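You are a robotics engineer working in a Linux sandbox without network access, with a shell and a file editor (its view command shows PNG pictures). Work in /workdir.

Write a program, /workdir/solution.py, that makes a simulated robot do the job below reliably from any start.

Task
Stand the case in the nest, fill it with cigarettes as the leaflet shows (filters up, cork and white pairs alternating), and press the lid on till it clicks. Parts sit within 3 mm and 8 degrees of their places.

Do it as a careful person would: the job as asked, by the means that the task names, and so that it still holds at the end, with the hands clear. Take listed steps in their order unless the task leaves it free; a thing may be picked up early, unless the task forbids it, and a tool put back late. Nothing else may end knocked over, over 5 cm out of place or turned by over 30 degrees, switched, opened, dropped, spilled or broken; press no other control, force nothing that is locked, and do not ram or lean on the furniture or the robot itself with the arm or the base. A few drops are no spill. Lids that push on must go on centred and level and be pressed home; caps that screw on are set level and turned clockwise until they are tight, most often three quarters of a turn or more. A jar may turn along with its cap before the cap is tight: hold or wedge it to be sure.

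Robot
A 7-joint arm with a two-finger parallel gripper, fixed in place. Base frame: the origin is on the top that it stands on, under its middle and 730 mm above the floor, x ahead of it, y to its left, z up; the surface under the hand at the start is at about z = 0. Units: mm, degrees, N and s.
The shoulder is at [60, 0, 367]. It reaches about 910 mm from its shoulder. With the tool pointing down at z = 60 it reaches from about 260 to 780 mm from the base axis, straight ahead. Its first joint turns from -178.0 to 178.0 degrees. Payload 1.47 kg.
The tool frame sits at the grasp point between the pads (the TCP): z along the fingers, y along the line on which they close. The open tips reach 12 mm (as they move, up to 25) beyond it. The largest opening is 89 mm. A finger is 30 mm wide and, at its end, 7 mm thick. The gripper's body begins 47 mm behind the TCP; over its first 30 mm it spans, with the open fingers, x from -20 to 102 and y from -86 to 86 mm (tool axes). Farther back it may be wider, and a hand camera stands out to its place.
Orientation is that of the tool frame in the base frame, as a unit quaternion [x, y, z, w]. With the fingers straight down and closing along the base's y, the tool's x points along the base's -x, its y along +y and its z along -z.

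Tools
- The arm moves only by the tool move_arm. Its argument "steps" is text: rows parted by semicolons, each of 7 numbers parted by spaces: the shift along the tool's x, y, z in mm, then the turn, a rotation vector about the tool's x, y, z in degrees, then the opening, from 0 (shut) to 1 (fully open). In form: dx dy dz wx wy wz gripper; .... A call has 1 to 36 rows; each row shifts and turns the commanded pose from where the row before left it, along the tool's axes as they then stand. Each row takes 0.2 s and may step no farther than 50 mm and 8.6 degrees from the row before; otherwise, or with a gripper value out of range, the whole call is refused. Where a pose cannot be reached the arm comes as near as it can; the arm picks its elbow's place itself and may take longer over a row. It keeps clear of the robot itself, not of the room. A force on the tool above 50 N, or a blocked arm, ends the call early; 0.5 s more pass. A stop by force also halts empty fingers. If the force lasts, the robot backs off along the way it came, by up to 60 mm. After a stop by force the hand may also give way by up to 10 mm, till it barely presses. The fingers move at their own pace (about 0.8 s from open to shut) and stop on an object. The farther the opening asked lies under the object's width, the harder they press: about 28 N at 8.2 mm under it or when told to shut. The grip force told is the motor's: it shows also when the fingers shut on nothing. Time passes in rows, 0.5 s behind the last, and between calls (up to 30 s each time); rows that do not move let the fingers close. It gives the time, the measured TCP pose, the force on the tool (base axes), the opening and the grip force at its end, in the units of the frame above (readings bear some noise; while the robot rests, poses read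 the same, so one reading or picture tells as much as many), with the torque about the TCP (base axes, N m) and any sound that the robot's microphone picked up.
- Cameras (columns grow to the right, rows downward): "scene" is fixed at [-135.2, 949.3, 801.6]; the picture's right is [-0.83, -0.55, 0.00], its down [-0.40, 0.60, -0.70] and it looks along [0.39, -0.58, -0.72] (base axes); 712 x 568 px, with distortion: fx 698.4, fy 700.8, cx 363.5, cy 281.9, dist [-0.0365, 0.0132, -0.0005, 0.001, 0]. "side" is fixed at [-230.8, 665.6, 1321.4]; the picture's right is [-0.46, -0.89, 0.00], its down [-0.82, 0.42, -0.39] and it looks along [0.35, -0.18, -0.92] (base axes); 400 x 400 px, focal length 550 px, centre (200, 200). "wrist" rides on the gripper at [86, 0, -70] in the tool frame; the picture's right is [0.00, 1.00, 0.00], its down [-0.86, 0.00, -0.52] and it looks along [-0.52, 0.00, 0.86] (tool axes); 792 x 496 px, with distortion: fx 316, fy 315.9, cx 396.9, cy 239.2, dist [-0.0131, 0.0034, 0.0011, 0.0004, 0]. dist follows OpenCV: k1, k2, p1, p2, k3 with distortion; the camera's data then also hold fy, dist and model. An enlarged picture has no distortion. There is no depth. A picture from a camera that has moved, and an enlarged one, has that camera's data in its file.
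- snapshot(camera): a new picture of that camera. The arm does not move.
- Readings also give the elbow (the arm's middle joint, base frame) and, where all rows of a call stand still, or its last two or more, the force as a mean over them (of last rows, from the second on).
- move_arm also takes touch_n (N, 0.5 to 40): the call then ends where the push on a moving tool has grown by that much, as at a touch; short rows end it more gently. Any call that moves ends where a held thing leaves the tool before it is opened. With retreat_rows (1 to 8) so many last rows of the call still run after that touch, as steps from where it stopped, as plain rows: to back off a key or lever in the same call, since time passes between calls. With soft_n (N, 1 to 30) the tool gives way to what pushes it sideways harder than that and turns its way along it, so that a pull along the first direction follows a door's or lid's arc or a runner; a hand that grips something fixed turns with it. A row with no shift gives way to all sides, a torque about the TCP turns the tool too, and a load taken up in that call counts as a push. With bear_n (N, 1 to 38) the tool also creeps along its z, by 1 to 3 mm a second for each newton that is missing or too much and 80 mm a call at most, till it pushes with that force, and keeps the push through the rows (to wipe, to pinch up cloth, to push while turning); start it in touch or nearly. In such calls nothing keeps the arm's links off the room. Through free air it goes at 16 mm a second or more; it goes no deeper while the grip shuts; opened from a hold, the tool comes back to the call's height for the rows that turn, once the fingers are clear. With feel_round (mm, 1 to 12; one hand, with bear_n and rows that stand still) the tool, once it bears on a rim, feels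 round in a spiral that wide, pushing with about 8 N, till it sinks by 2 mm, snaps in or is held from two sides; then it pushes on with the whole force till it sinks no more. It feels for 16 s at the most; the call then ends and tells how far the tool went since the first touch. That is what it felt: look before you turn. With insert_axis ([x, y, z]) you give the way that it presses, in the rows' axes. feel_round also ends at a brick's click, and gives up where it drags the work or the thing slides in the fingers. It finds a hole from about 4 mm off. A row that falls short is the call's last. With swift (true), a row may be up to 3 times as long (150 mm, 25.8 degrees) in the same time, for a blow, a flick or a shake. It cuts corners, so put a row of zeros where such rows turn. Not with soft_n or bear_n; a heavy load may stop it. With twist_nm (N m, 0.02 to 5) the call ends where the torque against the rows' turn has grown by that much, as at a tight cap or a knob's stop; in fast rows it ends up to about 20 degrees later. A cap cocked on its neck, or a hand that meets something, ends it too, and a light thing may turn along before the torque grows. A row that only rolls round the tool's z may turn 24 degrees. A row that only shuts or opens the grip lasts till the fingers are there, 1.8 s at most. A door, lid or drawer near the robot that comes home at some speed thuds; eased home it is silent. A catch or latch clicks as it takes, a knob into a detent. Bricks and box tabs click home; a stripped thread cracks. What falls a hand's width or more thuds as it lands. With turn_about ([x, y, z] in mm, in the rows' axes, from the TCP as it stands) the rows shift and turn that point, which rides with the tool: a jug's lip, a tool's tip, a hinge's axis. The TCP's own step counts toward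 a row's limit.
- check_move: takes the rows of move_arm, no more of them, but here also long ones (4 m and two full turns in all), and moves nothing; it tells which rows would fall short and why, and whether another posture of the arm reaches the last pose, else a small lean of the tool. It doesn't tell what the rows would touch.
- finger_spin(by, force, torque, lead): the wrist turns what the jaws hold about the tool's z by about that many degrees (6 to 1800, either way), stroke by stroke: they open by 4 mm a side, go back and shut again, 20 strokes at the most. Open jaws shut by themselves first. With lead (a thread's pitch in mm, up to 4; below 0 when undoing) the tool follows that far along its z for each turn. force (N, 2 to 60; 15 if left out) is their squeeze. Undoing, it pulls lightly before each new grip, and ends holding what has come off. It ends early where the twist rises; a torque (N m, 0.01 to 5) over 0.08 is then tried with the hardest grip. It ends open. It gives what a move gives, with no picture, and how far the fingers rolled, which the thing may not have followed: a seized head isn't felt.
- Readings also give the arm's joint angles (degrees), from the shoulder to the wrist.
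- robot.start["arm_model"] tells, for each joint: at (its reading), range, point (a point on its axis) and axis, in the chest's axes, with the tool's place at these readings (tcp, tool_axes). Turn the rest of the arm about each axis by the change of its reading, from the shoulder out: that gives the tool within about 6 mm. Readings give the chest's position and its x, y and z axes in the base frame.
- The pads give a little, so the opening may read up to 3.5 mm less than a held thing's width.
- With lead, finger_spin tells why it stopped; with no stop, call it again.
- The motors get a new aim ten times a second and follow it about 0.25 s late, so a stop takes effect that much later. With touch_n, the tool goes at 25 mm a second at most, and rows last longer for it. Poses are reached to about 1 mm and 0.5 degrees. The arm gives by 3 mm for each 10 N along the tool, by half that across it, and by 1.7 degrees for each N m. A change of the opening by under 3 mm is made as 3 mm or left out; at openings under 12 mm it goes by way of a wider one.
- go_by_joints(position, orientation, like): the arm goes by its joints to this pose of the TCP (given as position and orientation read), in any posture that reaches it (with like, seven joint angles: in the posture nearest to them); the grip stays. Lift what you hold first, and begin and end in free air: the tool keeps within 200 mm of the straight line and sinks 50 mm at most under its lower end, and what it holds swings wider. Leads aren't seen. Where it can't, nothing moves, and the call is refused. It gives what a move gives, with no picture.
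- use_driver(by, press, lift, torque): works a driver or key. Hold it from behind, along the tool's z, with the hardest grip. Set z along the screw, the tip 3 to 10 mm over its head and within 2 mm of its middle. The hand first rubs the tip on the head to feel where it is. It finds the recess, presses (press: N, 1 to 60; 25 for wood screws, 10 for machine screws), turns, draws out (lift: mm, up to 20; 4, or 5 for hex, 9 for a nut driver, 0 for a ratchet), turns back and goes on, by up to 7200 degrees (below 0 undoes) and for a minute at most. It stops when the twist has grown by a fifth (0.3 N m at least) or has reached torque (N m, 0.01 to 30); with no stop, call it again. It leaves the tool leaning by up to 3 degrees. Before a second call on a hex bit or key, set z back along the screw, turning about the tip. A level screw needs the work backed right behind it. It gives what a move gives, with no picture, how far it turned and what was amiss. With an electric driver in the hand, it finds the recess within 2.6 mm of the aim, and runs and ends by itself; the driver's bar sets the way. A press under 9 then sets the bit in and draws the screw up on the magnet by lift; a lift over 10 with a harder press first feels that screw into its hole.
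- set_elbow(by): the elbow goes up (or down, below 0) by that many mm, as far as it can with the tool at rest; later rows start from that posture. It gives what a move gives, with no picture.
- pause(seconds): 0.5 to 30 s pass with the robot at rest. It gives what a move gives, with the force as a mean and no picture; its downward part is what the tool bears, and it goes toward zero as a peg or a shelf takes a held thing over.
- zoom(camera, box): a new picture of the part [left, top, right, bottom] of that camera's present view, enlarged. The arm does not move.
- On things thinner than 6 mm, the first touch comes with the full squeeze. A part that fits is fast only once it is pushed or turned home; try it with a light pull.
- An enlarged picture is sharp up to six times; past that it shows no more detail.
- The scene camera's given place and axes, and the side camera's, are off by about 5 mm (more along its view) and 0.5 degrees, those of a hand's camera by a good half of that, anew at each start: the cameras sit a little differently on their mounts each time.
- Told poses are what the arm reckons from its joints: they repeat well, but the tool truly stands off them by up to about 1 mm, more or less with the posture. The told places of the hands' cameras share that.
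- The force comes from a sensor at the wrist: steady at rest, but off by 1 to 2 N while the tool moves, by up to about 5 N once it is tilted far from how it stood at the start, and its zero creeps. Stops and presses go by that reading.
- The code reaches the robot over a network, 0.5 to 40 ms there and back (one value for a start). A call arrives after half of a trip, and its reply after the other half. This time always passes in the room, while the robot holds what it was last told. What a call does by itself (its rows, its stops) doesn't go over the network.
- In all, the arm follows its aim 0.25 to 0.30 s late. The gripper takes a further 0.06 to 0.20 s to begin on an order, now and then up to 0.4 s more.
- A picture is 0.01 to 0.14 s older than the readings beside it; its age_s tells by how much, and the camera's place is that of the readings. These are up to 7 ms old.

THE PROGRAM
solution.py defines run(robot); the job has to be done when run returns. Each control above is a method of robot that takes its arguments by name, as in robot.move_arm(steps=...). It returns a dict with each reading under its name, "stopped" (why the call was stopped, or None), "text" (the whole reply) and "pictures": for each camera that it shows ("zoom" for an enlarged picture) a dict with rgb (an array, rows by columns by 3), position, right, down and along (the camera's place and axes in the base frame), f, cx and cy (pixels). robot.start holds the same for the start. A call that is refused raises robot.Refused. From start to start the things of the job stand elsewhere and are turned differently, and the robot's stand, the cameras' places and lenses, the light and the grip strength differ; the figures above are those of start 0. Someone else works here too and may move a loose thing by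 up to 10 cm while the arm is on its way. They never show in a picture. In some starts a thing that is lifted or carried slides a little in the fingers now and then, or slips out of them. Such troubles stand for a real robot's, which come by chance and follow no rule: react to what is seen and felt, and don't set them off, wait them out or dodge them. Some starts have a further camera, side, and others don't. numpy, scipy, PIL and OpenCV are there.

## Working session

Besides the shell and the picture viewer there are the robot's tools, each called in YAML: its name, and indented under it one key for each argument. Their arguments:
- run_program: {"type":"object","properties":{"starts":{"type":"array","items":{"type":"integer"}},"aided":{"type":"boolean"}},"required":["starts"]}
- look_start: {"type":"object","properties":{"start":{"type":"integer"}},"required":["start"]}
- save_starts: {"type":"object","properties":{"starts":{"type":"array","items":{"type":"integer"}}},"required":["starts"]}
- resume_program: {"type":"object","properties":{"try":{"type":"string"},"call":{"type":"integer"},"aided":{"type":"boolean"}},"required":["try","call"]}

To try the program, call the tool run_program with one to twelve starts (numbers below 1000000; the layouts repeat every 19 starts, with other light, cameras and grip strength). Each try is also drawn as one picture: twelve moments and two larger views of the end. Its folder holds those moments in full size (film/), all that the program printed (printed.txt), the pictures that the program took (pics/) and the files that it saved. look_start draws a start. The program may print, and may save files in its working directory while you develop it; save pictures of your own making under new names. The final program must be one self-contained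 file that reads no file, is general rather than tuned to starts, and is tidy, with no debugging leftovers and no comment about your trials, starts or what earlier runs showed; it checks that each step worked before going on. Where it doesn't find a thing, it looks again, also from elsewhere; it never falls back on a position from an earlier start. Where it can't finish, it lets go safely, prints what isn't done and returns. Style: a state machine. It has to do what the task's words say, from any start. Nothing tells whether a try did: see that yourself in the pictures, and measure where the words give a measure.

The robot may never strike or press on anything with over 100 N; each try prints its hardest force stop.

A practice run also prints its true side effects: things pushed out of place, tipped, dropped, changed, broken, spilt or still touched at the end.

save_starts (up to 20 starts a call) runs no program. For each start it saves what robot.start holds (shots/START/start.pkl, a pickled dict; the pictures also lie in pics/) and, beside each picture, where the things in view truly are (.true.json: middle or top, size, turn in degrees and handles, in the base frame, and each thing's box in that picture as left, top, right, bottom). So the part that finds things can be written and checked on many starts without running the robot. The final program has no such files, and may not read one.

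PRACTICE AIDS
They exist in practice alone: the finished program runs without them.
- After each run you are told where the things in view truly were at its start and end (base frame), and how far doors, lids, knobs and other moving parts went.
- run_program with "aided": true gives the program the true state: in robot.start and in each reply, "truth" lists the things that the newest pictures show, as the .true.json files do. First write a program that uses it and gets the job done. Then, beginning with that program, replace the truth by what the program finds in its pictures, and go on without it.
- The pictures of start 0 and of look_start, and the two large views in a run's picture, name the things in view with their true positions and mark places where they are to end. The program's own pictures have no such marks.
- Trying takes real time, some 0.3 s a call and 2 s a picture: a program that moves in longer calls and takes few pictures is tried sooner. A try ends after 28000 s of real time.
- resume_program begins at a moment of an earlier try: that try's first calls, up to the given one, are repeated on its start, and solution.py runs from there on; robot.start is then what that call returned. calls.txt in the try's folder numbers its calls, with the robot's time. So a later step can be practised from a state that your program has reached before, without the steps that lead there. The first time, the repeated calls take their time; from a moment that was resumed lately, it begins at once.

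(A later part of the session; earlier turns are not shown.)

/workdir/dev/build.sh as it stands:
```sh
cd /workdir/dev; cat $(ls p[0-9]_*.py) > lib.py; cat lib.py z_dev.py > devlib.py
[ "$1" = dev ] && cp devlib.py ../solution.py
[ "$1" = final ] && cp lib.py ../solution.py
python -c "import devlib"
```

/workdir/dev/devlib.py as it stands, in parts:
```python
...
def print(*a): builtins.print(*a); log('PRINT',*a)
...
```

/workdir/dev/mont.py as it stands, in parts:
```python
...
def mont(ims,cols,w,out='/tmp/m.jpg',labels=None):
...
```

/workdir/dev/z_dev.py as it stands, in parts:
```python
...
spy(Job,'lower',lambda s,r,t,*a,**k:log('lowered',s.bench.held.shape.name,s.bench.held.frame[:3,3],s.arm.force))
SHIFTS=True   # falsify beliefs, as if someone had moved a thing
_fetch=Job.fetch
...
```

run_program:
  starts: [209,1216,3331,4750,6023,7384,8881,10452]

```text
start 209: the program ran to its end; ended at 571 s after 354 calls; force stops 0; side effects: none; picture: runs/029_start209/film.png
truly, at the start (base frame, mm): packing nest middle [264.0, 480.0, 18.0], turned -153.0 degrees; cigarette case middle [237.0, 216.0, 47.0], turned -38.0 degrees; cork-tipped cigarette middle [225.0, 730.0, 61.0], turned 90.0 degrees; cork-tipped cigarette middle [225.0, 675.0, 61.0], turned 90.0 degrees; cork-tipped cigarette middle [225.0, 620.0, 61.0], turned 90.0 degrees; cork-tipped cigarette middle [305.0, 730.0, 61.0], turned 90.0 degrees; cork-tipped cigarette middle [305.0, 675.0, 61.0], turned 90.0 degrees; cork-tipped cigarette middle [305.0, 620.0, 61.0], turned 90.0 degrees; white-tipped cigarette middle [305.0, 275.0, 61.0], turned 90.0 degrees; white-tipped cigarette middle [305.0, 225.0, 61.0], turned 90.0 degrees; white-tipped cigarette middle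 [305.0, 175.0, 61.0], turned 90.0 degrees; white-tipped cigarette middle [305.0, 125.0, 61.0], turned 90.0 degrees; case lid middle [380.0, 94.0, 18.0], turned -85.0 degrees; white tip stand middle [265.0, 200.0, 23.0], turned -90.0 degrees; case leaflet middle [534.0, 347.0, 133.0], turned -88.0 degrees
truly, at the end (base frame, mm): packing nest middle [264.0, 480.0, 18.0], turned -153.0 degrees; cigarette case middle [265.0, 480.0, 50.0], turned -153.0 degrees; cork-tipped cigarette middle [290.0, 485.0, 68.0], turned 72.0 degrees; white-tipped cigarette middle [279.0, 480.0, 68.0], turned 117.0 degrees; white-tipped cigarette middle [251.0, 479.0, 68.0], turned 131.0 degrees; white-tipped cigarette middle [256.0, 468.0, 68.0], turned 98.0 degrees; case lid middle [265.0, 480.0, 98.0], turned -152.0 degrees; case leaflet middle [534.0, 347.0, 133.0], turned -88.0 degrees; cork tip stand middle [265.0, 675.0, 23.0], turned -90.0 degrees; white tip stand middle [265.0, 200.0, 23.0], turned -90.0 degrees
deliver: the thing slipped out of the fingers
Done: the case is filled and shut.

start 1216: the program ran to its end; ended at 628 s after 374 calls; force stops 0; side effects: none; picture: runs/029_start1216/film.png
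truly, at the start (base frame, mm): packing nest middle [264.0, 480.0, 18.0], turned -153.0 degrees; cigarette case middle [237.0, 216.0, 47.0], turned -38.0 degrees; cork-tipped cigarette middle [225.0, 730.0, 61.0], turned 90.0 degrees; cork-tipped cigarette middle [225.0, 675.0, 61.0], turned 90.0 degrees; cork-tipped cigarette middle [225.0, 620.0, 61.0], turned 90.0 degrees; cork-tipped cigarette middle [305.0, 730.0, 61.0], turned 90.0 degrees; cork-tipped cigarette middle [305.0, 675.0, 61.0], turned 90.0 degrees; cork-tipped cigarette middle [305.0, 620.0, 61.0], turned 90.0 degrees; white-tipped cigarette middle [305.0, 275.0, 61.0], turned 90.0 degrees; white-tipped cigarette middle [305.0, 225.0, 61.0], turned 90.0 degrees; white-tipped cigarette middle [305.0, 175.0, 61.0], turned 90.0 degrees; white-tipped cigarette middle [305.0, 125.0, 61.0], turned 90.0 degrees; case lid middle [380.0, 94.0, 18.0], turned -85.0 degrees; case leaflet middle [534.0, 347.0, 133.0], turned -88.0 degrees; cork tip stand middle [265.0, 675.0, 23.0], turned -90.0 degrees; white tip stand middle [265.0, 200.0, 23.0], turned -90.0 degrees
truly, at the end (base frame, mm): packing nest middle [264.0, 480.0, 18.0], turned -153.0 degrees; cigarette case middle [265.0, 480.0, 50.0], turned 27.0 degrees; cork-tipped cigarette middle [290.0, 485.0, 68.0], turned 72.0 degrees; cork-tipped cigarette middle [268.0, 474.0, 68.0], turned 87.0 degrees; cork-tipped cigarette middle [245.0, 462.0, 68.0], turned 86.0 degrees; cork-tipped cigarette middle [284.0, 497.0, 68.0], turned 87.0 degrees; cork-tipped cigarette middle [263.0, 486.0, 68.0], turned 87.0 degrees; cork-tipped cigarette middle [240.0, 473.0, 68.0], turned 87.0 degrees; white-tipped cigarette middle [274.0, 491.0, 68.0], turned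 117.0 degrees; white-tipped cigarette middle [278.0, 480.0, 68.0], turned 118.0 degrees; white-tipped cigarette middle [251.0, 479.0, 68.0], turned 132.0 degrees; white-tipped cigarette middle [257.0, 468.0, 68.0], turned 123.0 degrees; case lid middle [265.0, 480.0, 98.0], turned -153.0 degrees; case leaflet middle [534.0, 347.0, 133.0], turned -88.0 degrees; cork tip stand middle [265.0, 675.0, 23.0], turned -90.0 degrees; white tip stand middle [265.0, 200.0, 23.0], turned -90.0 degrees
fetch: the arm was stopped on its way
fetch: the thing slipped out of the fingers
fetch: the thing slipped out of the fingers
Done: the case is filled and shut.

start 3331: the program ran to its end; ended at 508 s after 323 calls; force stops 0; side effects: none; picture: runs/029_start3331/film.png
truly, at the start (base frame, mm): packing nest middle [555.0, 98.0, 18.0], turned -125.0 degrees; cigarette case middle [506.0, -9.0, 23.0], turned 121.0 degrees; cork-tipped cigarette middle [683.0, 354.0, 61.0], turned 40.0 degrees; cork-tipped cigarette middle [641.0, 318.0, 61.0], turned 40.0 degrees; cork-tipped cigarette middle [599.0, 283.0, 61.0], turned 40.0 degrees; cork-tipped cigarette middle [734.0, 293.0, 61.0], turned 40.0 degrees; cork-tipped cigarette middle [692.0, 257.0, 61.0], turned 40.0 degrees; cork-tipped cigarette middle [650.0, 222.0, 61.0], turned 40.0 degrees; white-tipped cigarette middle [420.0, -43.0, 61.0], turned 37.0 degrees; white-tipped cigarette middle [380.0, -73.0, 61.0], turned 37.0 degrees; white-tipped cigarette middle [340.0, -103.0, 61.0], turned 37.0 degrees; white-tipped cigarette middle [300.0, -133.0, 61.0], turned 37.0 degrees; case lid middle [369.0, -162.0, 24.0], turned 76.0 degrees; white tip stand middle [336.0, -56.0, 23.0], turned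 -143.0 degrees; case leaflet middle [709.0, -51.0, 133.0], turned -133.0 degrees; cork tip stand middle [667.0, 288.0, 23.0], turned -140.0 degrees
truly, at the end (base frame, mm): packing nest middle [555.0, 98.0, 18.0], turned -125.0 degrees; cigarette case middle [555.0, 98.0, 50.0], turned 54.0 degrees; cork-tipped cigarette middle [564.0, 121.0, 68.0], turned 22.0 degrees; cork-tipped cigarette middle [550.0, 101.0, 68.0], turned 22.0 degrees; cork-tipped cigarette middle [535.0, 81.0, 68.0], turned 25.0 degrees; cork-tipped cigarette middle [575.0, 114.0, 68.0], turned 23.0 degrees; cork-tipped cigarette middle [560.0, 94.0, 68.0], turned 23.0 degrees; cork-tipped cigarette middle [546.0, 74.0, 68.0], turned 25.0 degrees; case lid middle [555.0, 98.0, 98.0], turned -125.0 degrees; case leaflet middle [709.0, -51.0, 133.0], turned -133.0 degrees; cork tip stand middle [667.0, 286.0, 23.0], turned -140.0 degrees; white tip stand middle [336.0, -56.0, 23.0], turned -143.0 degrees
Done: the case is filled and shut.

start 4750: the program ran to its end; ended at 1147 s after 680 calls; force stops 0; side effects: none; picture: runs/029_start4750/film.png
truly, at the start (base frame, mm): packing nest middle [264.0, 480.0, 18.0], turned -153.0 degrees; cigarette case middle [237.0, 216.0, 47.0], turned -38.0 degrees; cork-tipped cigarette middle [225.0, 730.0, 61.0], turned 90.0 degrees; cork-tipped cigarette middle [225.0, 675.0, 61.0], turned 90.0 degrees; cork-tipped cigarette middle [225.0, 620.0, 61.0], turned 90.0 degrees; cork-tipped cigarette middle [305.0, 730.0, 61.0], turned 90.0 degrees; cork-tipped cigarette middle [305.0, 675.0, 61.0], turned 90.0 degrees; cork-tipped cigarette middle [305.0, 620.0, 61.0], turned 90.0 degrees; white-tipped cigarette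 middle [305.0, 275.0, 61.0], turned 90.0 degrees; white-tipped cigarette middle [305.0, 225.0, 61.0], turned 90.0 degrees; white-tipped cigarette middle [305.0, 175.0, 61.0], turned 90.0 degrees; white-tipped cigarette middle [305.0, 125.0, 61.0], turned 90.0 degrees; case lid middle [380.0, 94.0, 18.0], turned -85.0 degrees; cork tip stand middle [265.0, 675.0, 23.0], turned -90.0 degrees; white tip stand middle [265.0, 200.0, 23.0], turned -90.0 degrees
truly, at the end (base frame, mm): packing nest middle [264.0, 480.0, 18.0], turned -153.0 degrees; cigarette case middle [265.0, 480.0, 50.0], turned 27.0 degrees; cork-tipped cigarette middle [246.0, 463.0, 68.0], turned 89.0 degrees; cork-tipped cigarette middle [240.0, 474.0, 68.0], turned 85.0 degrees; cork-tipped cigarette middle [262.0, 486.0, 68.0], turned 87.0 degrees; cork-tipped cigarette middle [284.0, 498.0, 68.0], turned 83.0 degrees; white-tipped cigarette middle [251.0, 481.0, 68.0], turned 123.0 degrees; white-tipped cigarette middle [257.0, 469.0, 68.0], turned 104.0 degrees; white-tipped cigarette middle [273.0, 492.0, 68.0], turned -48.0 degrees; white-tipped cigarette middle [279.0, 481.0, 68.0], turned 119.0 degrees; case lid middle [265.0, 480.0, 99.0], turned -153.0 degrees; cork tip stand middle [265.0, 674.0, 23.0], turned -90.0 degrees; case leaflet middle [534.0, 347.0, 133.0], turned -88.0 degrees; white tip stand middle [265.0, 200.0, 23.0], turned -90.0 degrees
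fetch: the thing slipped out of the fingers
deliver: the thing slipped out of the fingers
deliver: the case is not where it was seen
recover: the case is not to be found
recover: the case is not to be found
deliver: the lid cannot be lined up
deliver: the lid cannot be lined up
seat_case: the case is not to be found
deliver: the case cannot be made out in the fingers
deliver: the case cannot be made out in the fingers
deliver: the case cannot be made out in the fingers
seat_case: the case is not to be found
shove: the case cannot be taken
Not done: the case is not in the nest; the lid has not clicked home

start 6023: the program ran to its end; ended at 521 s after 327 calls; force stops 0; side effects: none; picture: runs/029_start6023/film.png
truly, at the start (base frame, mm): packing nest middle [264.0, 480.0, 18.0], turned -153.0 degrees; cigarette case middle [237.0, 216.0, 47.0], turned -38.0 degrees; cork-tipped cigarette middle [225.0, 730.0, 61.0], turned 90.0 degrees; cork-tipped cigarette middle [225.0, 675.0, 61.0], turned 90.0 degrees; cork-tipped cigarette middle [225.0, 620.0, 61.0], turned 90.0 degrees; cork-tipped cigarette middle [305.0, 730.0, 61.0], turned 90.0 degrees; cork-tipped cigarette middle [305.0, 675.0, 61.0], turned 90.0 degrees; cork-tipped cigarette middle [305.0, 620.0, 61.0], turned 90.0 degrees; white-tipped cigarette middle [305.0, 275.0, 61.0], turned 90.0 degrees; white-tipped cigarette middle [305.0, 225.0, 61.0], turned 90.0 degrees; white-tipped cigarette middle [305.0, 175.0, 61.0], turned 90.0 degrees; white-tipped cigarette middle [305.0, 125.0, 61.0], turned 90.0 degrees; case lid middle [380.0, 94.0, 18.0], turned -85.0 degrees; cork tip stand middle [265.0, 675.0, 23.0], turned -90.0 degrees; white tip stand middle [265.0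, 200.0, 23.0], turned -90.0 degrees
truly, at the end (base frame, mm): packing nest middle [264.0, 480.0, 18.0], turned -153.0 degrees; cigarette case middle [264.0, 480.0, 50.0], turned -153.0 degrees; cork-tipped cigarette middle [245.0, 463.0, 68.0], turned 86.0 degrees; cork-tipped cigarette middle [267.0, 475.0, 68.0], turned 87.0 degrees; cork-tipped cigarette middle [289.0, 486.0, 68.0], turned 86.0 degrees; cork-tipped cigarette middle [239.0, 475.0, 68.0], turned 87.0 degrees; cork-tipped cigarette middle [262.0, 486.0, 68.0], turned 87.0 degrees; cork-tipped cigarette middle [284.0, 497.0, 68.0], turned 87.0 degrees; white-tipped cigarette middle [250.0, 480.0, 68.0], turned 113.0 degrees; white-tipped cigarette middle [256.0, 469.0, 68.0], turned 102.0 degrees; white-tipped cigarette middle [273.0, 491.0, 68.0], turned 132.0 degrees; white-tipped cigarette middle [279.0, 480.0, 68.0], turned 132.0 degrees; case lid middle [264.0, 480.0, 98.0], turned -153.0 degrees; case leaflet middle [534.0, 347.0, 133.0], turned -88.0 degrees; cork tip stand middle [264.0, 675.0, 23.0], turned -90.0 degrees; white tip stand middle [265.0, 200.0, 23.0], turned -90.0 degrees
Done: the case is filled and shut.

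start 7384: the program ran to its end; ended at 493 s after 305 calls; force stops 0; side effects: none; picture: runs/029_start7384/film.png
truly, at the start (base frame, mm): packing nest middle [468.0, -265.0, 18.0], turned 59.0 degrees; cigarette case middle [168.0, -358.0, 18.0], turned -35.0 degrees; cork-tipped cigarette middle [780.0, -175.0, 61.0], turned 0.0 degrees; cork-tipped cigarette middle [725.0, -175.0, 61.0], turned 0.0 degrees; cork-tipped cigarette middle [670.0, -175.0, 61.0], turned 0.0 degrees; cork-tipped cigarette middle [780.0, -255.0, 61.0], turned 0.0 degrees; cork-tipped cigarette middle [725.0, -255.0, 61.0], turned 0.0 degrees; cork-tipped cigarette middle [670.0, -255.0, 61.0], turned 0.0 degrees; white-tipped cigarette middle [320.0, -255.0, 61.0], turned -2.0 degrees; white-tipped cigarette middle [270.0, -253.0, 61.0], turned -2.0 degrees; white-tipped cigarette middle [220.0, -252.0, 61.0], turned -2.0 degrees; white-tipped cigarette middle [170.0, -250.0, 61.0], turned -2.0 degrees; case lid middle [310.0, -316.0, 24.0], turned 165.0 degrees; white tip stand middle [246.0, -213.0, 23.0], turned 178.0 degrees; case leaflet middle [512.0, -499.0, 133.0], turned 177.0 degrees; cork tip stand middle [725.0, -215.0, 23.0], turned 180.0 degrees
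truly, at the end (base frame, mm): packing nest middle [468.0, -265.0, 18.0], turned 59.0 degrees; cigarette case middle [468.0, -265.0, 50.0], turned -121.0 degrees; white-tipped cigarette middle [455.0, -273.0, 68.0], turned 14.0 degrees; white-tipped cigarette middle [479.0, -258.0, 68.0], turned 64.0 degrees; white-tipped cigarette middle [468.0, -251.0, 68.0], turned 30.0 degrees; case lid middle [468.0, -265.0, 98.0], turned 59.0 degrees; case leaflet middle [512.0, -499.0, 133.0], turned 177.0 degrees; white tip stand middle [246.0, -213.0, 23.0], turned 178.0 degrees; cork tip stand middle [725.0, -215.0, 23.0], turned 180.0 degrees
Done: the case is filled and shut.

start 8881: the program ran to its end; ended at 594 s after 378 calls; force stops 0; side effects: none; picture: runs/029_start8881/film.png
truly, at the start (base frame, mm): packing nest middle [483.0, 139.0, 18.0], turned -62.0 degrees; cigarette case middle [485.0, -108.0, 18.0], turned 72.0 degrees; cork-tipped cigarette middle [673.0, 349.0, 61.0], turned 44.0 degrees; cork-tipped cigarette middle [633.0, 310.0, 61.0], turned 44.0 degrees; cork-tipped cigarette middle [593.0, 272.0, 61.0], turned 44.0 degrees; cork-tipped cigarette middle [728.0, 291.0, 61.0], turned 44.0 degrees; cork-tipped cigarette middle [689.0, 253.0, 61.0], turned 44.0 degrees; cork-tipped cigarette middle [649.0, 215.0, 61.0], turned 44.0 degrees; white-tipped cigarette middle [406.0, -37.0, 61.0], turned 48.0 degrees; white-tipped cigarette middle [372.0, -74.0, 61.0], turned 48.0 degrees; white-tipped cigarette middle [339.0, -111.0, 61.0], turned 48.0 degrees; white-tipped cigarette middle [305.0, -148.0, 61.0], turned 48.0 degrees; case lid middle [392.0, 30.0, 27.0], turned -102.0 degrees; white tip stand middle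 [326.0, -66.0, 23.0], turned -132.0 degrees; case leaflet middle [734.0, -43.0, 133.0], turned -135.0 degrees; filter flannel middle [228.0, -302.0, 20.0], its own corners [[216.0, -297.0, 1.0], [112.0, -309.0, 10.0], [132.0, -331.0, 41.0], [358.0, -346.0, 1.0]], 26% lying open
truly, at the end (base frame, mm): packing nest middle [483.0, 139.0, 18.0], turned -62.0 degrees; cigarette case middle [484.0, 139.0, 50.0], turned 118.0 degrees; cork-tipped cigarette middle [466.0, 157.0, 68.0], turned 44.0 degrees; cork-tipped cigarette middle [479.0, 136.0, 68.0], turned 28.0 degrees; cork-tipped cigarette middle [490.0, 113.0, 68.0], turned 28.0 degrees; cork-tipped cigarette middle [477.0, 164.0, 68.0], turned 43.0 degrees; cork-tipped cigarette middle [490.0, 141.0, 68.0], turned 37.0 degrees; cork-tipped cigarette middle [501.0, 119.0, 68.0], turned 43.0 degrees; white-tipped cigarette middle [484.0, 152.0, 68.0], turned 75.0 degrees; white-tipped cigarette middle [472.0, 147.0, 68.0], turned 74.0 degrees; white-tipped cigarette middle [495.0, 131.0, 68.0], turned 88.0 degrees; white-tipped cigarette middle [484.0, 124.0, 68.0], turned 89.0 degrees; case lid middle [484.0, 139.0, 98.0], turned 118.0 degrees; case leaflet middle [734.0, -43.0, 133.0], turned -135.0 degrees; white tip stand middle [326.0, -66.0, 23.0], turned -132.0 degrees; cork tip stand middle [661.0, 281.0, 23.0], turned -136.0 degrees
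Done: the case is filled and shut.

start 10452: the program ran to its end; ended at 523 s after 326 calls; force stops 0; side effects: none; picture: runs/029_start10452/film.png
truly, at the start (base frame, mm): packing nest middle [456.0, 121.0, 18.0], turned -79.0 degrees; cigarette case middle [279.0, -62.0, 47.0], turned -157.0 degrees; cork-tipped cigarette middle [675.0, 357.0, 61.0], turned 45.0 degrees; cork-tipped cigarette middle [636.0, 318.0, 61.0], turned 45.0 degrees; cork-tipped cigarette middle [598.0, 279.0, 61.0], turned 45.0 degrees; cork-tipped cigarette middle [732.0, 301.0, 61.0], turned 45.0 degrees; cork-tipped cigarette middle [693.0, 262.0, 61.0], turned 45.0 degrees; cork-tipped cigarette middle [654.0, 223.0, 61.0], turned 45.0 degrees; white-tipped cigarette middle [410.0, -21.0, 61.0], turned 45.0 degrees; white-tipped cigarette middle [375.0, -57.0, 61.0], turned 45.0 degrees; white-tipped cigarette middle [339.0, -92.0, 61.0], turned 45.0 degrees; white-tipped cigarette middle [304.0, -127.0, 61.0], turned 45.0 degrees; case lid middle [396.0, -136.0, 24.0], turned 19.0 degrees; white tip stand middle [329.0, -46.0, 23.0], turned -135.0 degrees; filter flannel middle [228.0, -302.0, 20.0], its own corners [[216.0, -297.0, 1.0], [112.0, -309.0, 10.0], [132.0, -331.0, 41.0], [358.0, -346.0, 1.0]], 26% lying open; case leaflet middle [705.0, -70.0, 133.0], turned -132.0 degrees
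truly, at the end (base frame, mm): packing nest middle [456.0, 121.0, 18.0], turned -79.0 degrees; cigarette case middle [456.0, 120.0, 50.0], turned 101.0 degrees; cork-tipped cigarette middle [455.0, 94.0, 68.0], turned 26.0 degrees; cork-tipped cigarette middle [449.0, 119.0, 68.0], turned 26.0 degrees; cork-tipped cigarette middle [444.0, 143.0, 68.0], turned -78.0 degrees; cork-tipped cigarette middle [468.0, 97.0, 68.0], turned 27.0 degrees; cork-tipped cigarette middle [463.0, 121.0, 68.0], turned 41.0 degrees; cork-tipped cigarette middle [458.0, 146.0, 68.0], turned 56.0 degrees; white-tipped cigarette middle [464.0, 109.0, 68.0], turned 56.0 degrees; white-tipped cigarette middle [452.0, 106.0, 68.0], turned 72.0 degrees; white-tipped cigarette middle [460.0, 133.0, 68.0], turned 71.0 degrees; white-tipped cigarette middle [447.0, 131.0, 68.0], turned 85.0 degrees; case lid middle [456.0, 120.0, 98.0], turned -79.0 degrees; white tip stand middle [329.0, -46.0, 23.0], turned -135.0 degrees; case leaflet middle [705.0, -70.0, 133.0], turned -132.0 degrees; cork tip stand middle [665.0, 289.0, 23.0], turned -135.0 degrees
deliver: the thing slipped out of the fingers
Done: the case is filled and shut.
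```

View /workdir/runs/029_start4750/film.png

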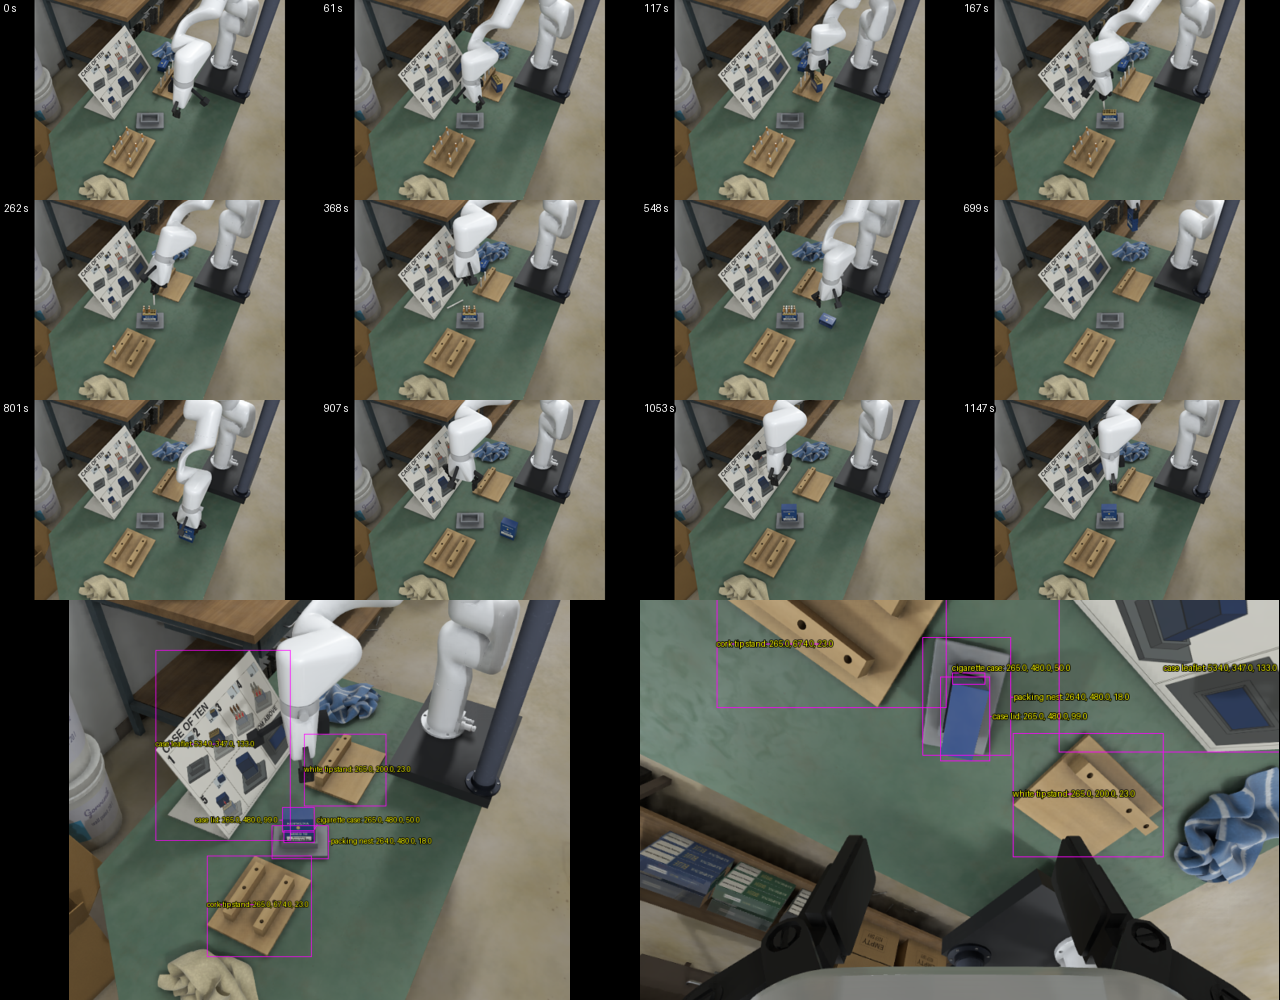

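```bash
cd /workdir/runs/029_start4750; ls; ls pics | wc -l; ls pics | sed -n 1,400p | tr '\n' ' ' | cut -c1-200; cat printed.txt; python - <<'E'
L=[l.split() for l in open('calls.txt')]
print(L[:3])
print(' '.join(f"{l[0]}:{l[3][:2]}" for l in L[280:]))
E
cat /workdir/dev/rp.py; cat /workdir/dev/mont.py
```

```text
calls.txt
film
film.png
pics
printed.txt
solution.py
488
000_scene.json 000_scene.png 000_side.json 000_side.png 000_wrist.json 000_wrist.png 004_wrist.json 004_wrist.png 006_wrist.json 006_wrist.png 008_wrist.json 008_wrist.png 009_scene.json 009_scene.png
fetch: the thing slipped out of the fingers
deliver: the thing slipped out of the fingers
deliver: the case is not where it was seen
recover: the case is not to be found
recover: the case is not to be found
deliver: the lid cannot be lined up
deliver: the lid cannot be lined up
seat_case: the case is not to be found
deliver: the case cannot be made out in the fingers
deliver: the case cannot be made out in the fingers
deliver: the case cannot be made out in the fingers
seat_case: the case is not to be found
shove: the case cannot be taken
Not done: the case is not in the nest; the lid has not clicked home
[['1', '1.8', 's', 'move_arm'], ['2', '6.8', 's', 'move_arm'], ['3', '6.8', 's', 'snapshot']]
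281:mo 282:mo 283:mo 284:mo 285:mo 286:zo 287:zo 288:mo 289:mo 290:zo 291:zo 292:mo 293:mo 294:mo 295:mo 296:zo 297:mo 298:zo 299:mo 300:mo 301:mo 302:mo 303:mo 304:mo 305:zo 306:zo 307:mo 308:mo 309:zo 310:zo 311:mo 312:mo 313:mo 314:mo 315:zo 316:mo 317:zo 318:mo 319:zo 320:mo 321:zo 322:mo 323:go 324:mo 325:zo 326:mo 327:zo 328:mo 329:mo 330:mo 331:mo 332:mo 333:mo 334:zo 335:mo 336:mo 337:pa 338:mo 339:mo 340:mo 341:zo 342:mo 343:go 344:mo 345:zo 346:mo 347:zo 348:mo 349:mo 350:mo 351:mo 352:mo 353:mo 354:zo 355:zo 356:mo 357:mo 358:zo 359:zo 360:mo 361:mo 362:mo 363:mo 364:mo 365:go 366:mo 367:zo 368:mo 369:zo 370:mo 371:zo 372:mo 373:mo 374:mo 375:mo 376:mo 377:mo 378:zo 379:zo 380:mo 381:mo 382:zo 383:mo 384:zo 385:mo 386:zo 387:mo 388:zo 389:mo 390:sn 391:mo 392:sn 393:sn 394:mo 395:mo 396:mo 397:zo 398:mo 399:zo 400:mo 401:zo 402:mo 403:zo 404:mo 405:sn 406:mo 407:sn 408:mo 409:sn 410:mo 411:sn 412:mo 413:sn 414:mo 415:sn 416:sn 417:mo 418:mo 419:mo 420:mo 421:mo 422:zo 423:mo 424:zo 425:mo 426:mo 427:zo 428:mo 429:zo 430:mo 431:zo 432:mo 433:zo 434:mo 435:sn 436:mo 437:sn 438:sn 439:mo 440:mo 441:mo 442:zo 443:mo 444:zo 445:mo 446:zo 447:mo 448:zo 449:mo 450:sn 451:mo 452:sn 453:mo 454:sn 455:mo 456:sn 457:mo 458:sn 459:mo 460:sn 461:sn 462:mo 463:zo 464:mo 465:zo 466:mo 467:zo 468:mo 469:zo 470:mo 471:zo 472:mo 473:zo 474:mo 475:mo 476:mo 477:zo 478:mo 479:mo 480:pa 481:mo 482:mo 483:pa 484:mo 485:zo 486:mo 487:pa 488:mo 489:zo 490:mo 491:pa 492:mo 493:zo 494:mo 495:pa 496:mo 497:zo 498:mo 499:mo 500:mo 501:zo 502:mo 503:mo 504:pa 505:mo 506:mo 507:pa 508:mo 509:zo 510:mo 511:pa 512:mo 513:zo 514:mo 515:pa 516:mo 517:zo 518:mo 519:pa 520:mo 521:zo 522:mo 523:mo 524:pa 525:mo 526:mo 527:mo 528:zo 529:mo 530:zo 531:mo 532:zo 533:mo 534:zo 535:mo 536:sn 537:mo 538:sn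 539:sn 540:mo 541:zo 542:mo 543:zo 544:mo 545:sn 546:mo 547:sn 548:mo 549:sn 550:mo 551:sn 552:mo 553:sn 554:mo 555:go 556:mo 557:sn 558:sn 559:mo 560:zo 561:mo 562:zo 563:mo 564:mo 565:zo 566:mo 567:go 568:mo 569:zo 570:mo 571:zo 572:mo 573:go 574:mo 575:zo 576:mo 577:mo 578:zo 579:mo 580:go 581:mo 582:zo 583:mo 584:zo 585:mo 586:zo 587:mo 588:sn 589:mo 590:sn 591:sn 592:mo 593:zo 594:mo 595:zo 596:mo 597:zo 598:mo 599:mo 600:mo 601:mo 602:mo 603:mo 604:zo 605:zo 606:mo 607:mo 608:mo 609:zo 610:zo 611:mo 612:mo 613:mo 614:zo 615:zo 616:mo 617:mo 618:pa 619:mo 620:mo 621:mo 622:zo 623:mo 624:zo 625:mo 626:sn 627:mo 628:sn 629:sn 630:mo 631:zo 632:mo 633:zo 634:mo 635:zo 636:mo 637:zo 638:mo 639:sn 640:mo 641:sn 642:mo 643:sn 644:mo 645:sn 646:mo 647:sn 648:mo 649:go 650:mo 651:sn 652:sn 653:mo 654:zo 655:mo 656:zo 657:mo 658:zo 659:mo 660:zo 661:mo 662:mo 663:go 664:mo 665:zo 666:mo 667:zo 668:mo 669:sn 670:mo 671:sn 672:sn 673:mo 674:go 675:mo 676:zo 677:mo 678:zo 679:mo 680:mo
"""replay a recorded try offline: python rp.py RUN [upto]"""
import sys,glob,pickle,cv2,numpy as np
def folder(n): return sorted(glob.glob(f'/workdir/runs/{n}*'))[-1]
def records(n,upto=10**6,decode=True):
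    R=[]
    with open(folder(n)+'/rec.pkl','rb') as f:
        while len(R)<=upto:
            try: r=pickle.load(f)
            except EOFError: break
            R+=r if isinstance(r,list) else [r]
    for _,_,r in R:
        if decode:
            for p in r['pictures'].values(): p['rgb']=cv2.imdecode(p['rgb'],1)
    return R
class End(BaseException): pass
class Fake:
    Refused=RuntimeError
    def __init__(s,R,upto): s.R=R; s.k=0; s.start=R[0][2]; s.upto=upto
    def __getattr__(s,n):
        def f(**k):
            if s.k+1>=min(len(s.R),s.upto+1): raise End
            s.k+=1
            if s.R[s.k][0]!=n: print('DIVERGED at',s.k,n,s.R[s.k][0]); raise End
            if 'refused' in s.R[s.k][2]: raise s.Refused(s.R[s.k][2]['refused'])
            return s.R[s.k][2]
        return f
def replay(n,upto=10**6):
    import devlib
    devlib.CTX['replay']=1; devlib.REC.clear(); devlib.LOG.clear()
    try: devlib.run(Fake(records(n,upto),upto))
    except End: pass
    return devlib.CTX['job']
if __name__=='__main__':
    from mont import mont
    R=records(sys.argv[1]); idx=eval(sys.argv[2]); idx=[i for i in idx if i<len(R) and R[i][2]['pictures']]
    mont([list(R[i][2]['pictures'].values())[0]['rgb'] for i in idx],int(sys.argv[3]),int(sys.argv[4]),labels=idx)
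import sys,pickle,cv2,numpy as np
def mont(ims,cols,w,out='/tmp/m.jpg',labels=None):
    h=int(w*max(i.shape[0]/i.shape[1] for i in ims)); h=min(h,int(w*0.8)); o=[]
    for k,i in enumerate(ims):
        s=min(w/i.shape[1],h/i.shape[0]); r=cv2.resize(i,None,fx=s,fy=s,interpolation=cv2.INTER_AREA if s<1 else cv2.INTER_CUBIC)
        c=np.zeros((h,w,3),np.uint8); c[:r.shape[0],:r.shape[1]]=r[:h,:w]
        if labels: cv2.putText(c,str(labels[k]),(3,16),0,.55,(255,255,0),2)
        o.append(c)
    while len(o)%cols: o.append(o[0]*0)
    cv2.imwrite(out,np.vstack([np.hstack(o[i:i+cols]) for i in range(0,len(o),cols)])[:,:,::-1],[1,90])
if __name__=='__main__':
    d=pickle.load(open(sys.argv[1],'rb')); idx=eval(sys.argv[2]) if sys.argv[2]!='all' else range(len(d))
    mont([d[i]['pic']['rgb'] for i in idx],int(sys.argv[3]),int(sys.argv[4]),labels=[f"{i} {d[i]['tag']}" for i in idx])
```

```bash
cd /workdir/dev && cat > pm.py <<'E'
"""montage of a try's own pictures: python pm.py RUN lo hi cols width"""
import sys,glob,cv2,os
from mont import mont
d=sorted(glob.glob(f'/workdir/runs/{sys.argv[1]}*'))[-1]
fs=[f for f in sorted(glob.glob(d+'/pics/*.png')) if int(sys.argv[2])<=int(os.path.basename(f).split('_')[0])<=int(sys.argv[3])]
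mont([cv2.imread(f)[:,:,::-1].copy() for f in fs],int(sys.argv[4]),int(sys.argv[5]),labels=[os.path.basename(f)[:-4] for f in fs])
E
python pm.py 029_start4750 366 404 4 360; sed -n 366,392p ../runs/029_start4750/calls.txt | tr '\n' ';'
```

```text
366 586.1 s move_arm;367 586.1 s zoom;368 589.5 s move_arm;369 589.5 s zoom;370 594.0 s move_arm;371 594.0 s zoom;372 597.1 s move_arm;373 598.0 s move_arm;374 599.7 s move_arm;375 601.1 s move_arm;376 602.0 s move_arm;377 602.8 s move_arm;378 602.8 s zoom;379 603.3 s zoom;380 604.8 s move_arm;381 605.5 s move_arm;382 605.5 s zoom;383 609.0 s move_arm;384 609.0 s zoom;385 613.3 s move_arm;386 613.3 s zoom;387 616.7 s move_arm;388 616.7 s zoom;389 619.2 s move_arm;390 619.3 s snapshot;391 622.3 s move_arm;392 622.3 s snapshot;
```

View /tmp/m.jpg

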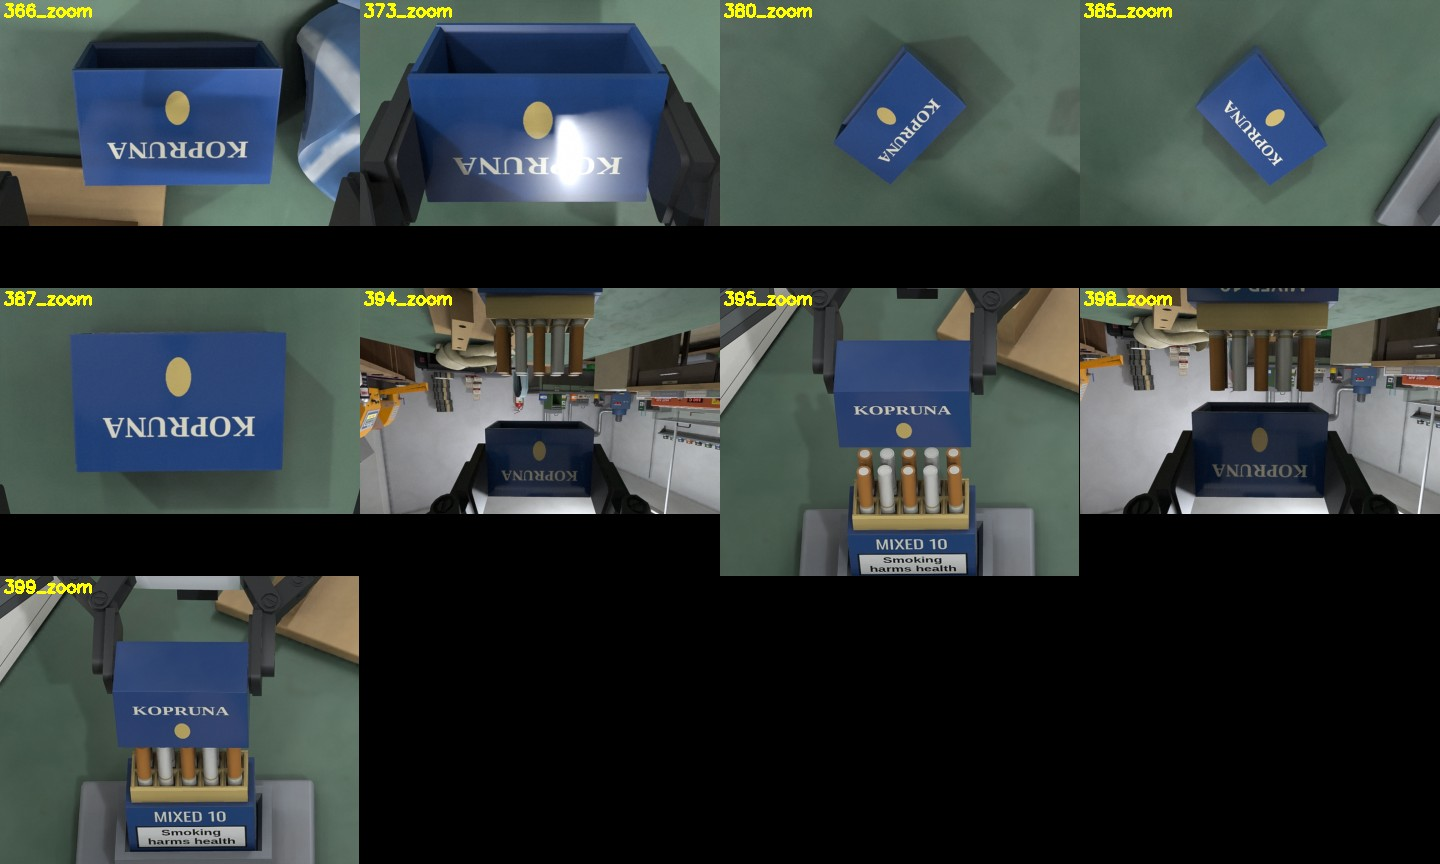

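```bash
cd /workdir/dev && python pm.py 029_start4750 400 450 5 300; ls ../runs/029_start4750/pics | grep png | awk -F_ '$1>=360 && $1<=470' | tr '\n' ' '
```

```text
363_zoom.png 366_zoom.png 373_zoom.png 380_zoom.png 385_zoom.png 387_zoom.png 394_zoom.png 395_zoom.png 398_zoom.png 399_zoom.png 408_zoom.png 410_zoom.png 412_zoom.png 419_zoom.png 420_zoom.png 423_zoom.png 426_zoom.png 428_zoom.png 430_zoom.png 432_wrist.png 434_wrist.png 435_scene.png 439_zoom.png 441_zoom.png 443_zoom.png 445_zoom.png 447_wrist.png 449_wrist.png 451_wrist.png 454_wrist.png 456_wrist.png 458_wrist.png 459_scene.png 465_zoom.png 467_zoom.png 
```

View /tmp/m.jpg

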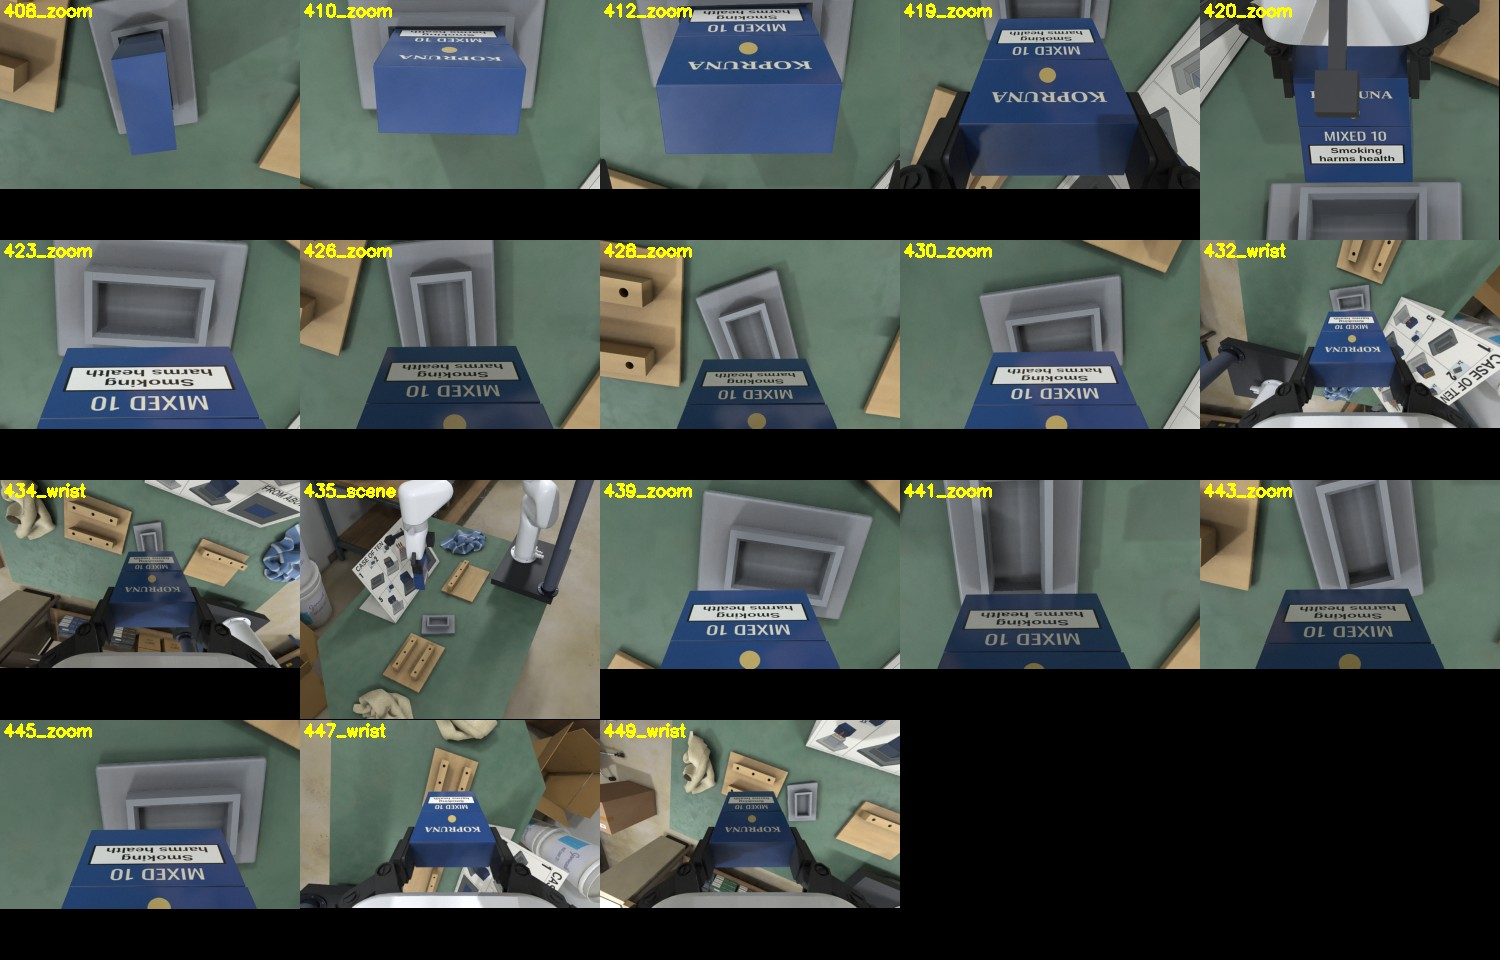

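```bash
cd /workdir/dev && sed -i 's/^SHIFTS=True/SHIFTS=False/' z_dev.py && sh build.sh dev
```

```text
(no output)
```

run_program:
  starts: [4750]
  aided: true

```text
start 4750: the program ran to its end; ended at 523 s after 332 calls; force stops 0; side effects: none; picture: runs/030_start4750/film.png
truly, at the start (base frame, mm): packing nest middle [264.0, 480.0, 18.0], turned -153.0 degrees; cigarette case middle [237.0, 216.0, 47.0], turned -38.0 degrees; cork-tipped cigarette middle [225.0, 730.0, 61.0], turned 90.0 degrees; cork-tipped cigarette middle [225.0, 675.0, 61.0], turned 90.0 degrees; cork-tipped cigarette middle [225.0, 620.0, 61.0], turned 90.0 degrees; cork-tipped cigarette middle [305.0, 730.0, 61.0], turned 90.0 degrees; cork-tipped cigarette middle [305.0, 675.0, 61.0], turned 90.0 degrees; cork-tipped cigarette middle [305.0, 620.0, 61.0], turned 90.0 degrees; white-tipped cigarette middle [305.0, 275.0, 61.0], turned 90.0 degrees; white-tipped cigarette middle [305.0, 225.0, 61.0], turned 90.0 degrees; white-tipped cigarette middle [305.0, 175.0, 61.0], turned 90.0 degrees; white-tipped cigarette middle [305.0, 125.0, 61.0], turned 90.0 degrees; case lid middle [380.0, 94.0, 18.0], turned -85.0 degrees; cork tip stand middle [265.0, 675.0, 23.0], turned -90.0 degrees; white tip stand middle [265.0, 200.0, 23.0], turned -90.0 degrees
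truly, at the end (base frame, mm): packing nest middle [264.0, 480.0, 18.0], turned -153.0 degrees; cigarette case middle [264.0, 480.0, 50.0], turned 27.0 degrees; cork-tipped cigarette middle [245.0, 464.0, 68.0], turned 87.0 degrees; cork-tipped cigarette middle [239.0, 474.0, 68.0], turned 87.0 degrees; cork-tipped cigarette middle [262.0, 486.0, 68.0], turned 87.0 degrees; cork-tipped cigarette middle [284.0, 496.0, 68.0], turned 86.0 degrees; white-tipped cigarette middle [251.0, 480.0, 68.0], turned 117.0 degrees; white-tipped cigarette middle [256.0, 468.0, 68.0], turned 117.0 degrees; white-tipped cigarette middle [273.0, 491.0, 68.0], turned 145.0 degrees; white-tipped cigarette middle [279.0, 480.0, 68.0], turned 118.0 degrees; case lid middle [264.0, 480.0, 98.0], turned -153.0 degrees; case leaflet middle [534.0, 347.0, 133.0], turned -88.0 degrees; cork tip stand middle [265.0, 675.0, 23.0], turned -90.0 degrees; white tip stand middle [265.0, 200.0, 23.0], turned -90.0 degrees
deliver: the thing slipped out of the fingers
Done: the case is filled and shut.
calls 333 cpu 101 mem 256
```

```bash
cd /workdir/dev && cat ../runs/029_start4750/pics/408_zoom.json | head -c 900; echo; sed -n 1,110p p4_vision.py; grep -n "^[A-Z_]* = (" p*.py
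```

```text
{"position": [329.5, 495.2, 292.5], "right": [0.2848, -0.9586, 0.0014], "down": [-0.8216, -0.2434, 0.5155], "along": [-0.4939, -0.148, -0.8569], "f": 709.1, "cx": 396.0, "cy": 400.6, "age_s": 0.025}
# ---------------------------------------------------------------- seeing

# Doubts: how far a pose may be off, in shifts along x, y, z and in turns about them.
ON_THE_TABLE = (5, 5, 0.2, 0.1, 0.1, 3)
IN_PLACE = (1.5, 1.5, 0.2, 0, 0, 1)
IN_THE_RACK = (2, 2, 0.3, 0.3, 0.3, 0)
IN_A_CELL = (1, 1, 2, 0.7, 0.7, 0)
IN_THE_FINGERS = (2.5, 0.4, 3, 0.4, 5, 0.4)
JUST_SEEN = (1.5, 1.5, 0.8, 0.6, 0.6, 1)
FREE = (5, 5, 5, 8, 8, 8)
FIXED = (0,) * 6
WOBBLE = 0.5


def ramp(values, zero, one):
    return np.clip((values - zero) / (one - zero), 0, 1)


def log_colours(rgb):
    """Per pixel: redness, blueness and brightness, on a logarithmic scale."""
    red, green, blue = cv2.split(np.log(cv2.GaussianBlur(rgb.astype(np.float32), (0, 0), 0.8) + 2))
    return np.dstack([red - green, blue - green, green])


def table_colour(views):
    """The colour of the green table top as one camera shows it; all paints are judged against it."""
    colours = np.vstack([log_colours(view.rgb)[::4, ::4].reshape(-1, 3) for view in views])
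    colours = colours[colours[:, 2] > 3.8]
    greenness = colours[:, 0] + colours[:, 1]
    return np.median(colours[(greenness < np.percentile(greenness, 12) + 0.08) & (colours[:, 0] < -0.05)], axis=0)


class Camera:
    """What has been learnt about a camera: its colour cast, and how far it sits off its told place."""

    def __init__(self):
        self.table = np.array([-0.2, -0.13, 4.8])
        self.offset = np.eye(4)
        self.doubt = (4, 4, 7, 0.5, 0.5, 0.5)


class View:
    """One picture, free of distortion, with the blocks that stand in front of the things in it."""

    def __init__(self, picture, camera, blinds=()):
        self.camera, self.blinds = camera, list(blinds)
        axes = np.array([picture["right"], picture["down"], picture["along"]]).T
        self.told = pose(Rotation.from_matrix(axes).as_matrix(), picture["position"])
        self.focal, self.centre = picture["f"], np.array([picture["cx"], picture["cy"]])
        self.rgb = picture["rgb"]
        if picture.get("dist") is not None:
            def lens(fy):
                return np.array([[self.focal, 0, self.centre[0]], [0, fy, self.centre[1]], [0, 0, 1]])
            distortion = np.array(picture["dist"], float)
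            self.rgb = cv2.undistort(self.rgb, lens(picture["fy"]), distortion, None, lens(self.focal))
        self.size = np.array(self.rgb.shape[1::-1])
        self.paints = {}

    def smooth(self):
        return np.sqrt(cv2.GaussianBlur(self.rgb.astype(np.float32), (0, 0), 0.9))

    def known(self):
        """A mask of the pixels that tell something about the things."""
        known = ~self.cover(self.blinds)
        known[[0, -1]] = known[:, [0, -1]] = False
        return known

    @property
    def frame(self):
        return self.told @ self.camera.offset

    def project(self, points, frame=None):
        return self.pixels(carry(inverse(self.frame if frame is None else frame), points))

    def shows(self, points, margin=3, blinds=()):
        pixels = self.project(points)
        seen = ((pixels > margin) & (pixels < self.size - margin)).all(-1)
        for box in [*self.blinds, *blinds]:
            seen &= ~box.hides(self.frame[:3, 3], points)
        return seen

    def cover(self, boxes):
        """A mask of the pixels that the blocks take up."""
        mask = np.zeros(self.rgb.shape[:2], np.uint8)
        for box in boxes:
            skin = box.skin(box.half.max() / 3)
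            skin = skin[carry(inverse(self.frame), skin)[:, 2] > 15]
            if len(skin):
                cv2.fillConvexPoly(mask, cv2.convexHull(self.project(skin).round().astype(np.int32)), 1)
        return mask > 0

    def without(self, boxes):
        """The same view with more blocks blanked out."""
        view = copy.copy(self)
        view.blinds, view.known = self.blinds + boxes, self.known & ~self.cover(boxes)
        return view

    def scale(self, point):
        """How many pixels a mm takes up at the point."""
        return self.focal / np.linalg.norm(point - self.frame[:3, 3])

    def index_of(self, pixels):
        spots = np.clip(pixels + 0.5, 0, self.size - 1).astype(np.intp)
        return spots[..., 1] * self.size[0] + spots[..., 0]

    def edge_field(self, blur):
        """For each pixel, a vector as long as the edge there is clear, at twice the angle of its normal."""
        across, down = (cv2.Sobel(self.smooth, cv2.CV_32F, *order, scale=1 / 8) for order in ((1, 0), (0, 1)))
p4_vision.py:4:ON_THE_TABLE = (5, 5, 0.2, 0.1, 0.1, 3)
p4_vision.py:5:IN_PLACE = (1.5, 1.5, 0.2, 0, 0, 1)
p4_vision.py:6:IN_THE_RACK = (2, 2, 0.3, 0.3, 0.3, 0)
p4_vision.py:7:IN_A_CELL = (1, 1, 2, 0.7, 0.7, 0)
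p4_vision.py:8:IN_THE_FINGERS = (2.5, 0.4, 3, 0.4, 5, 0.4)
p4_vision.py:9:JUST_SEEN = (1.5, 1.5, 0.8, 0.6, 0.6, 1)
p4_vision.py:10:FREE = (5, 5, 5, 8, 8, 8)
p4_vision.py:11:FIXED = (0,) * 6
p6_planner.py:6:FREE_AZIMUTHS = (-120, 100)
p8_job.py:6:PRESS_FORCES = (12, 18, 24, 31, 38)
```

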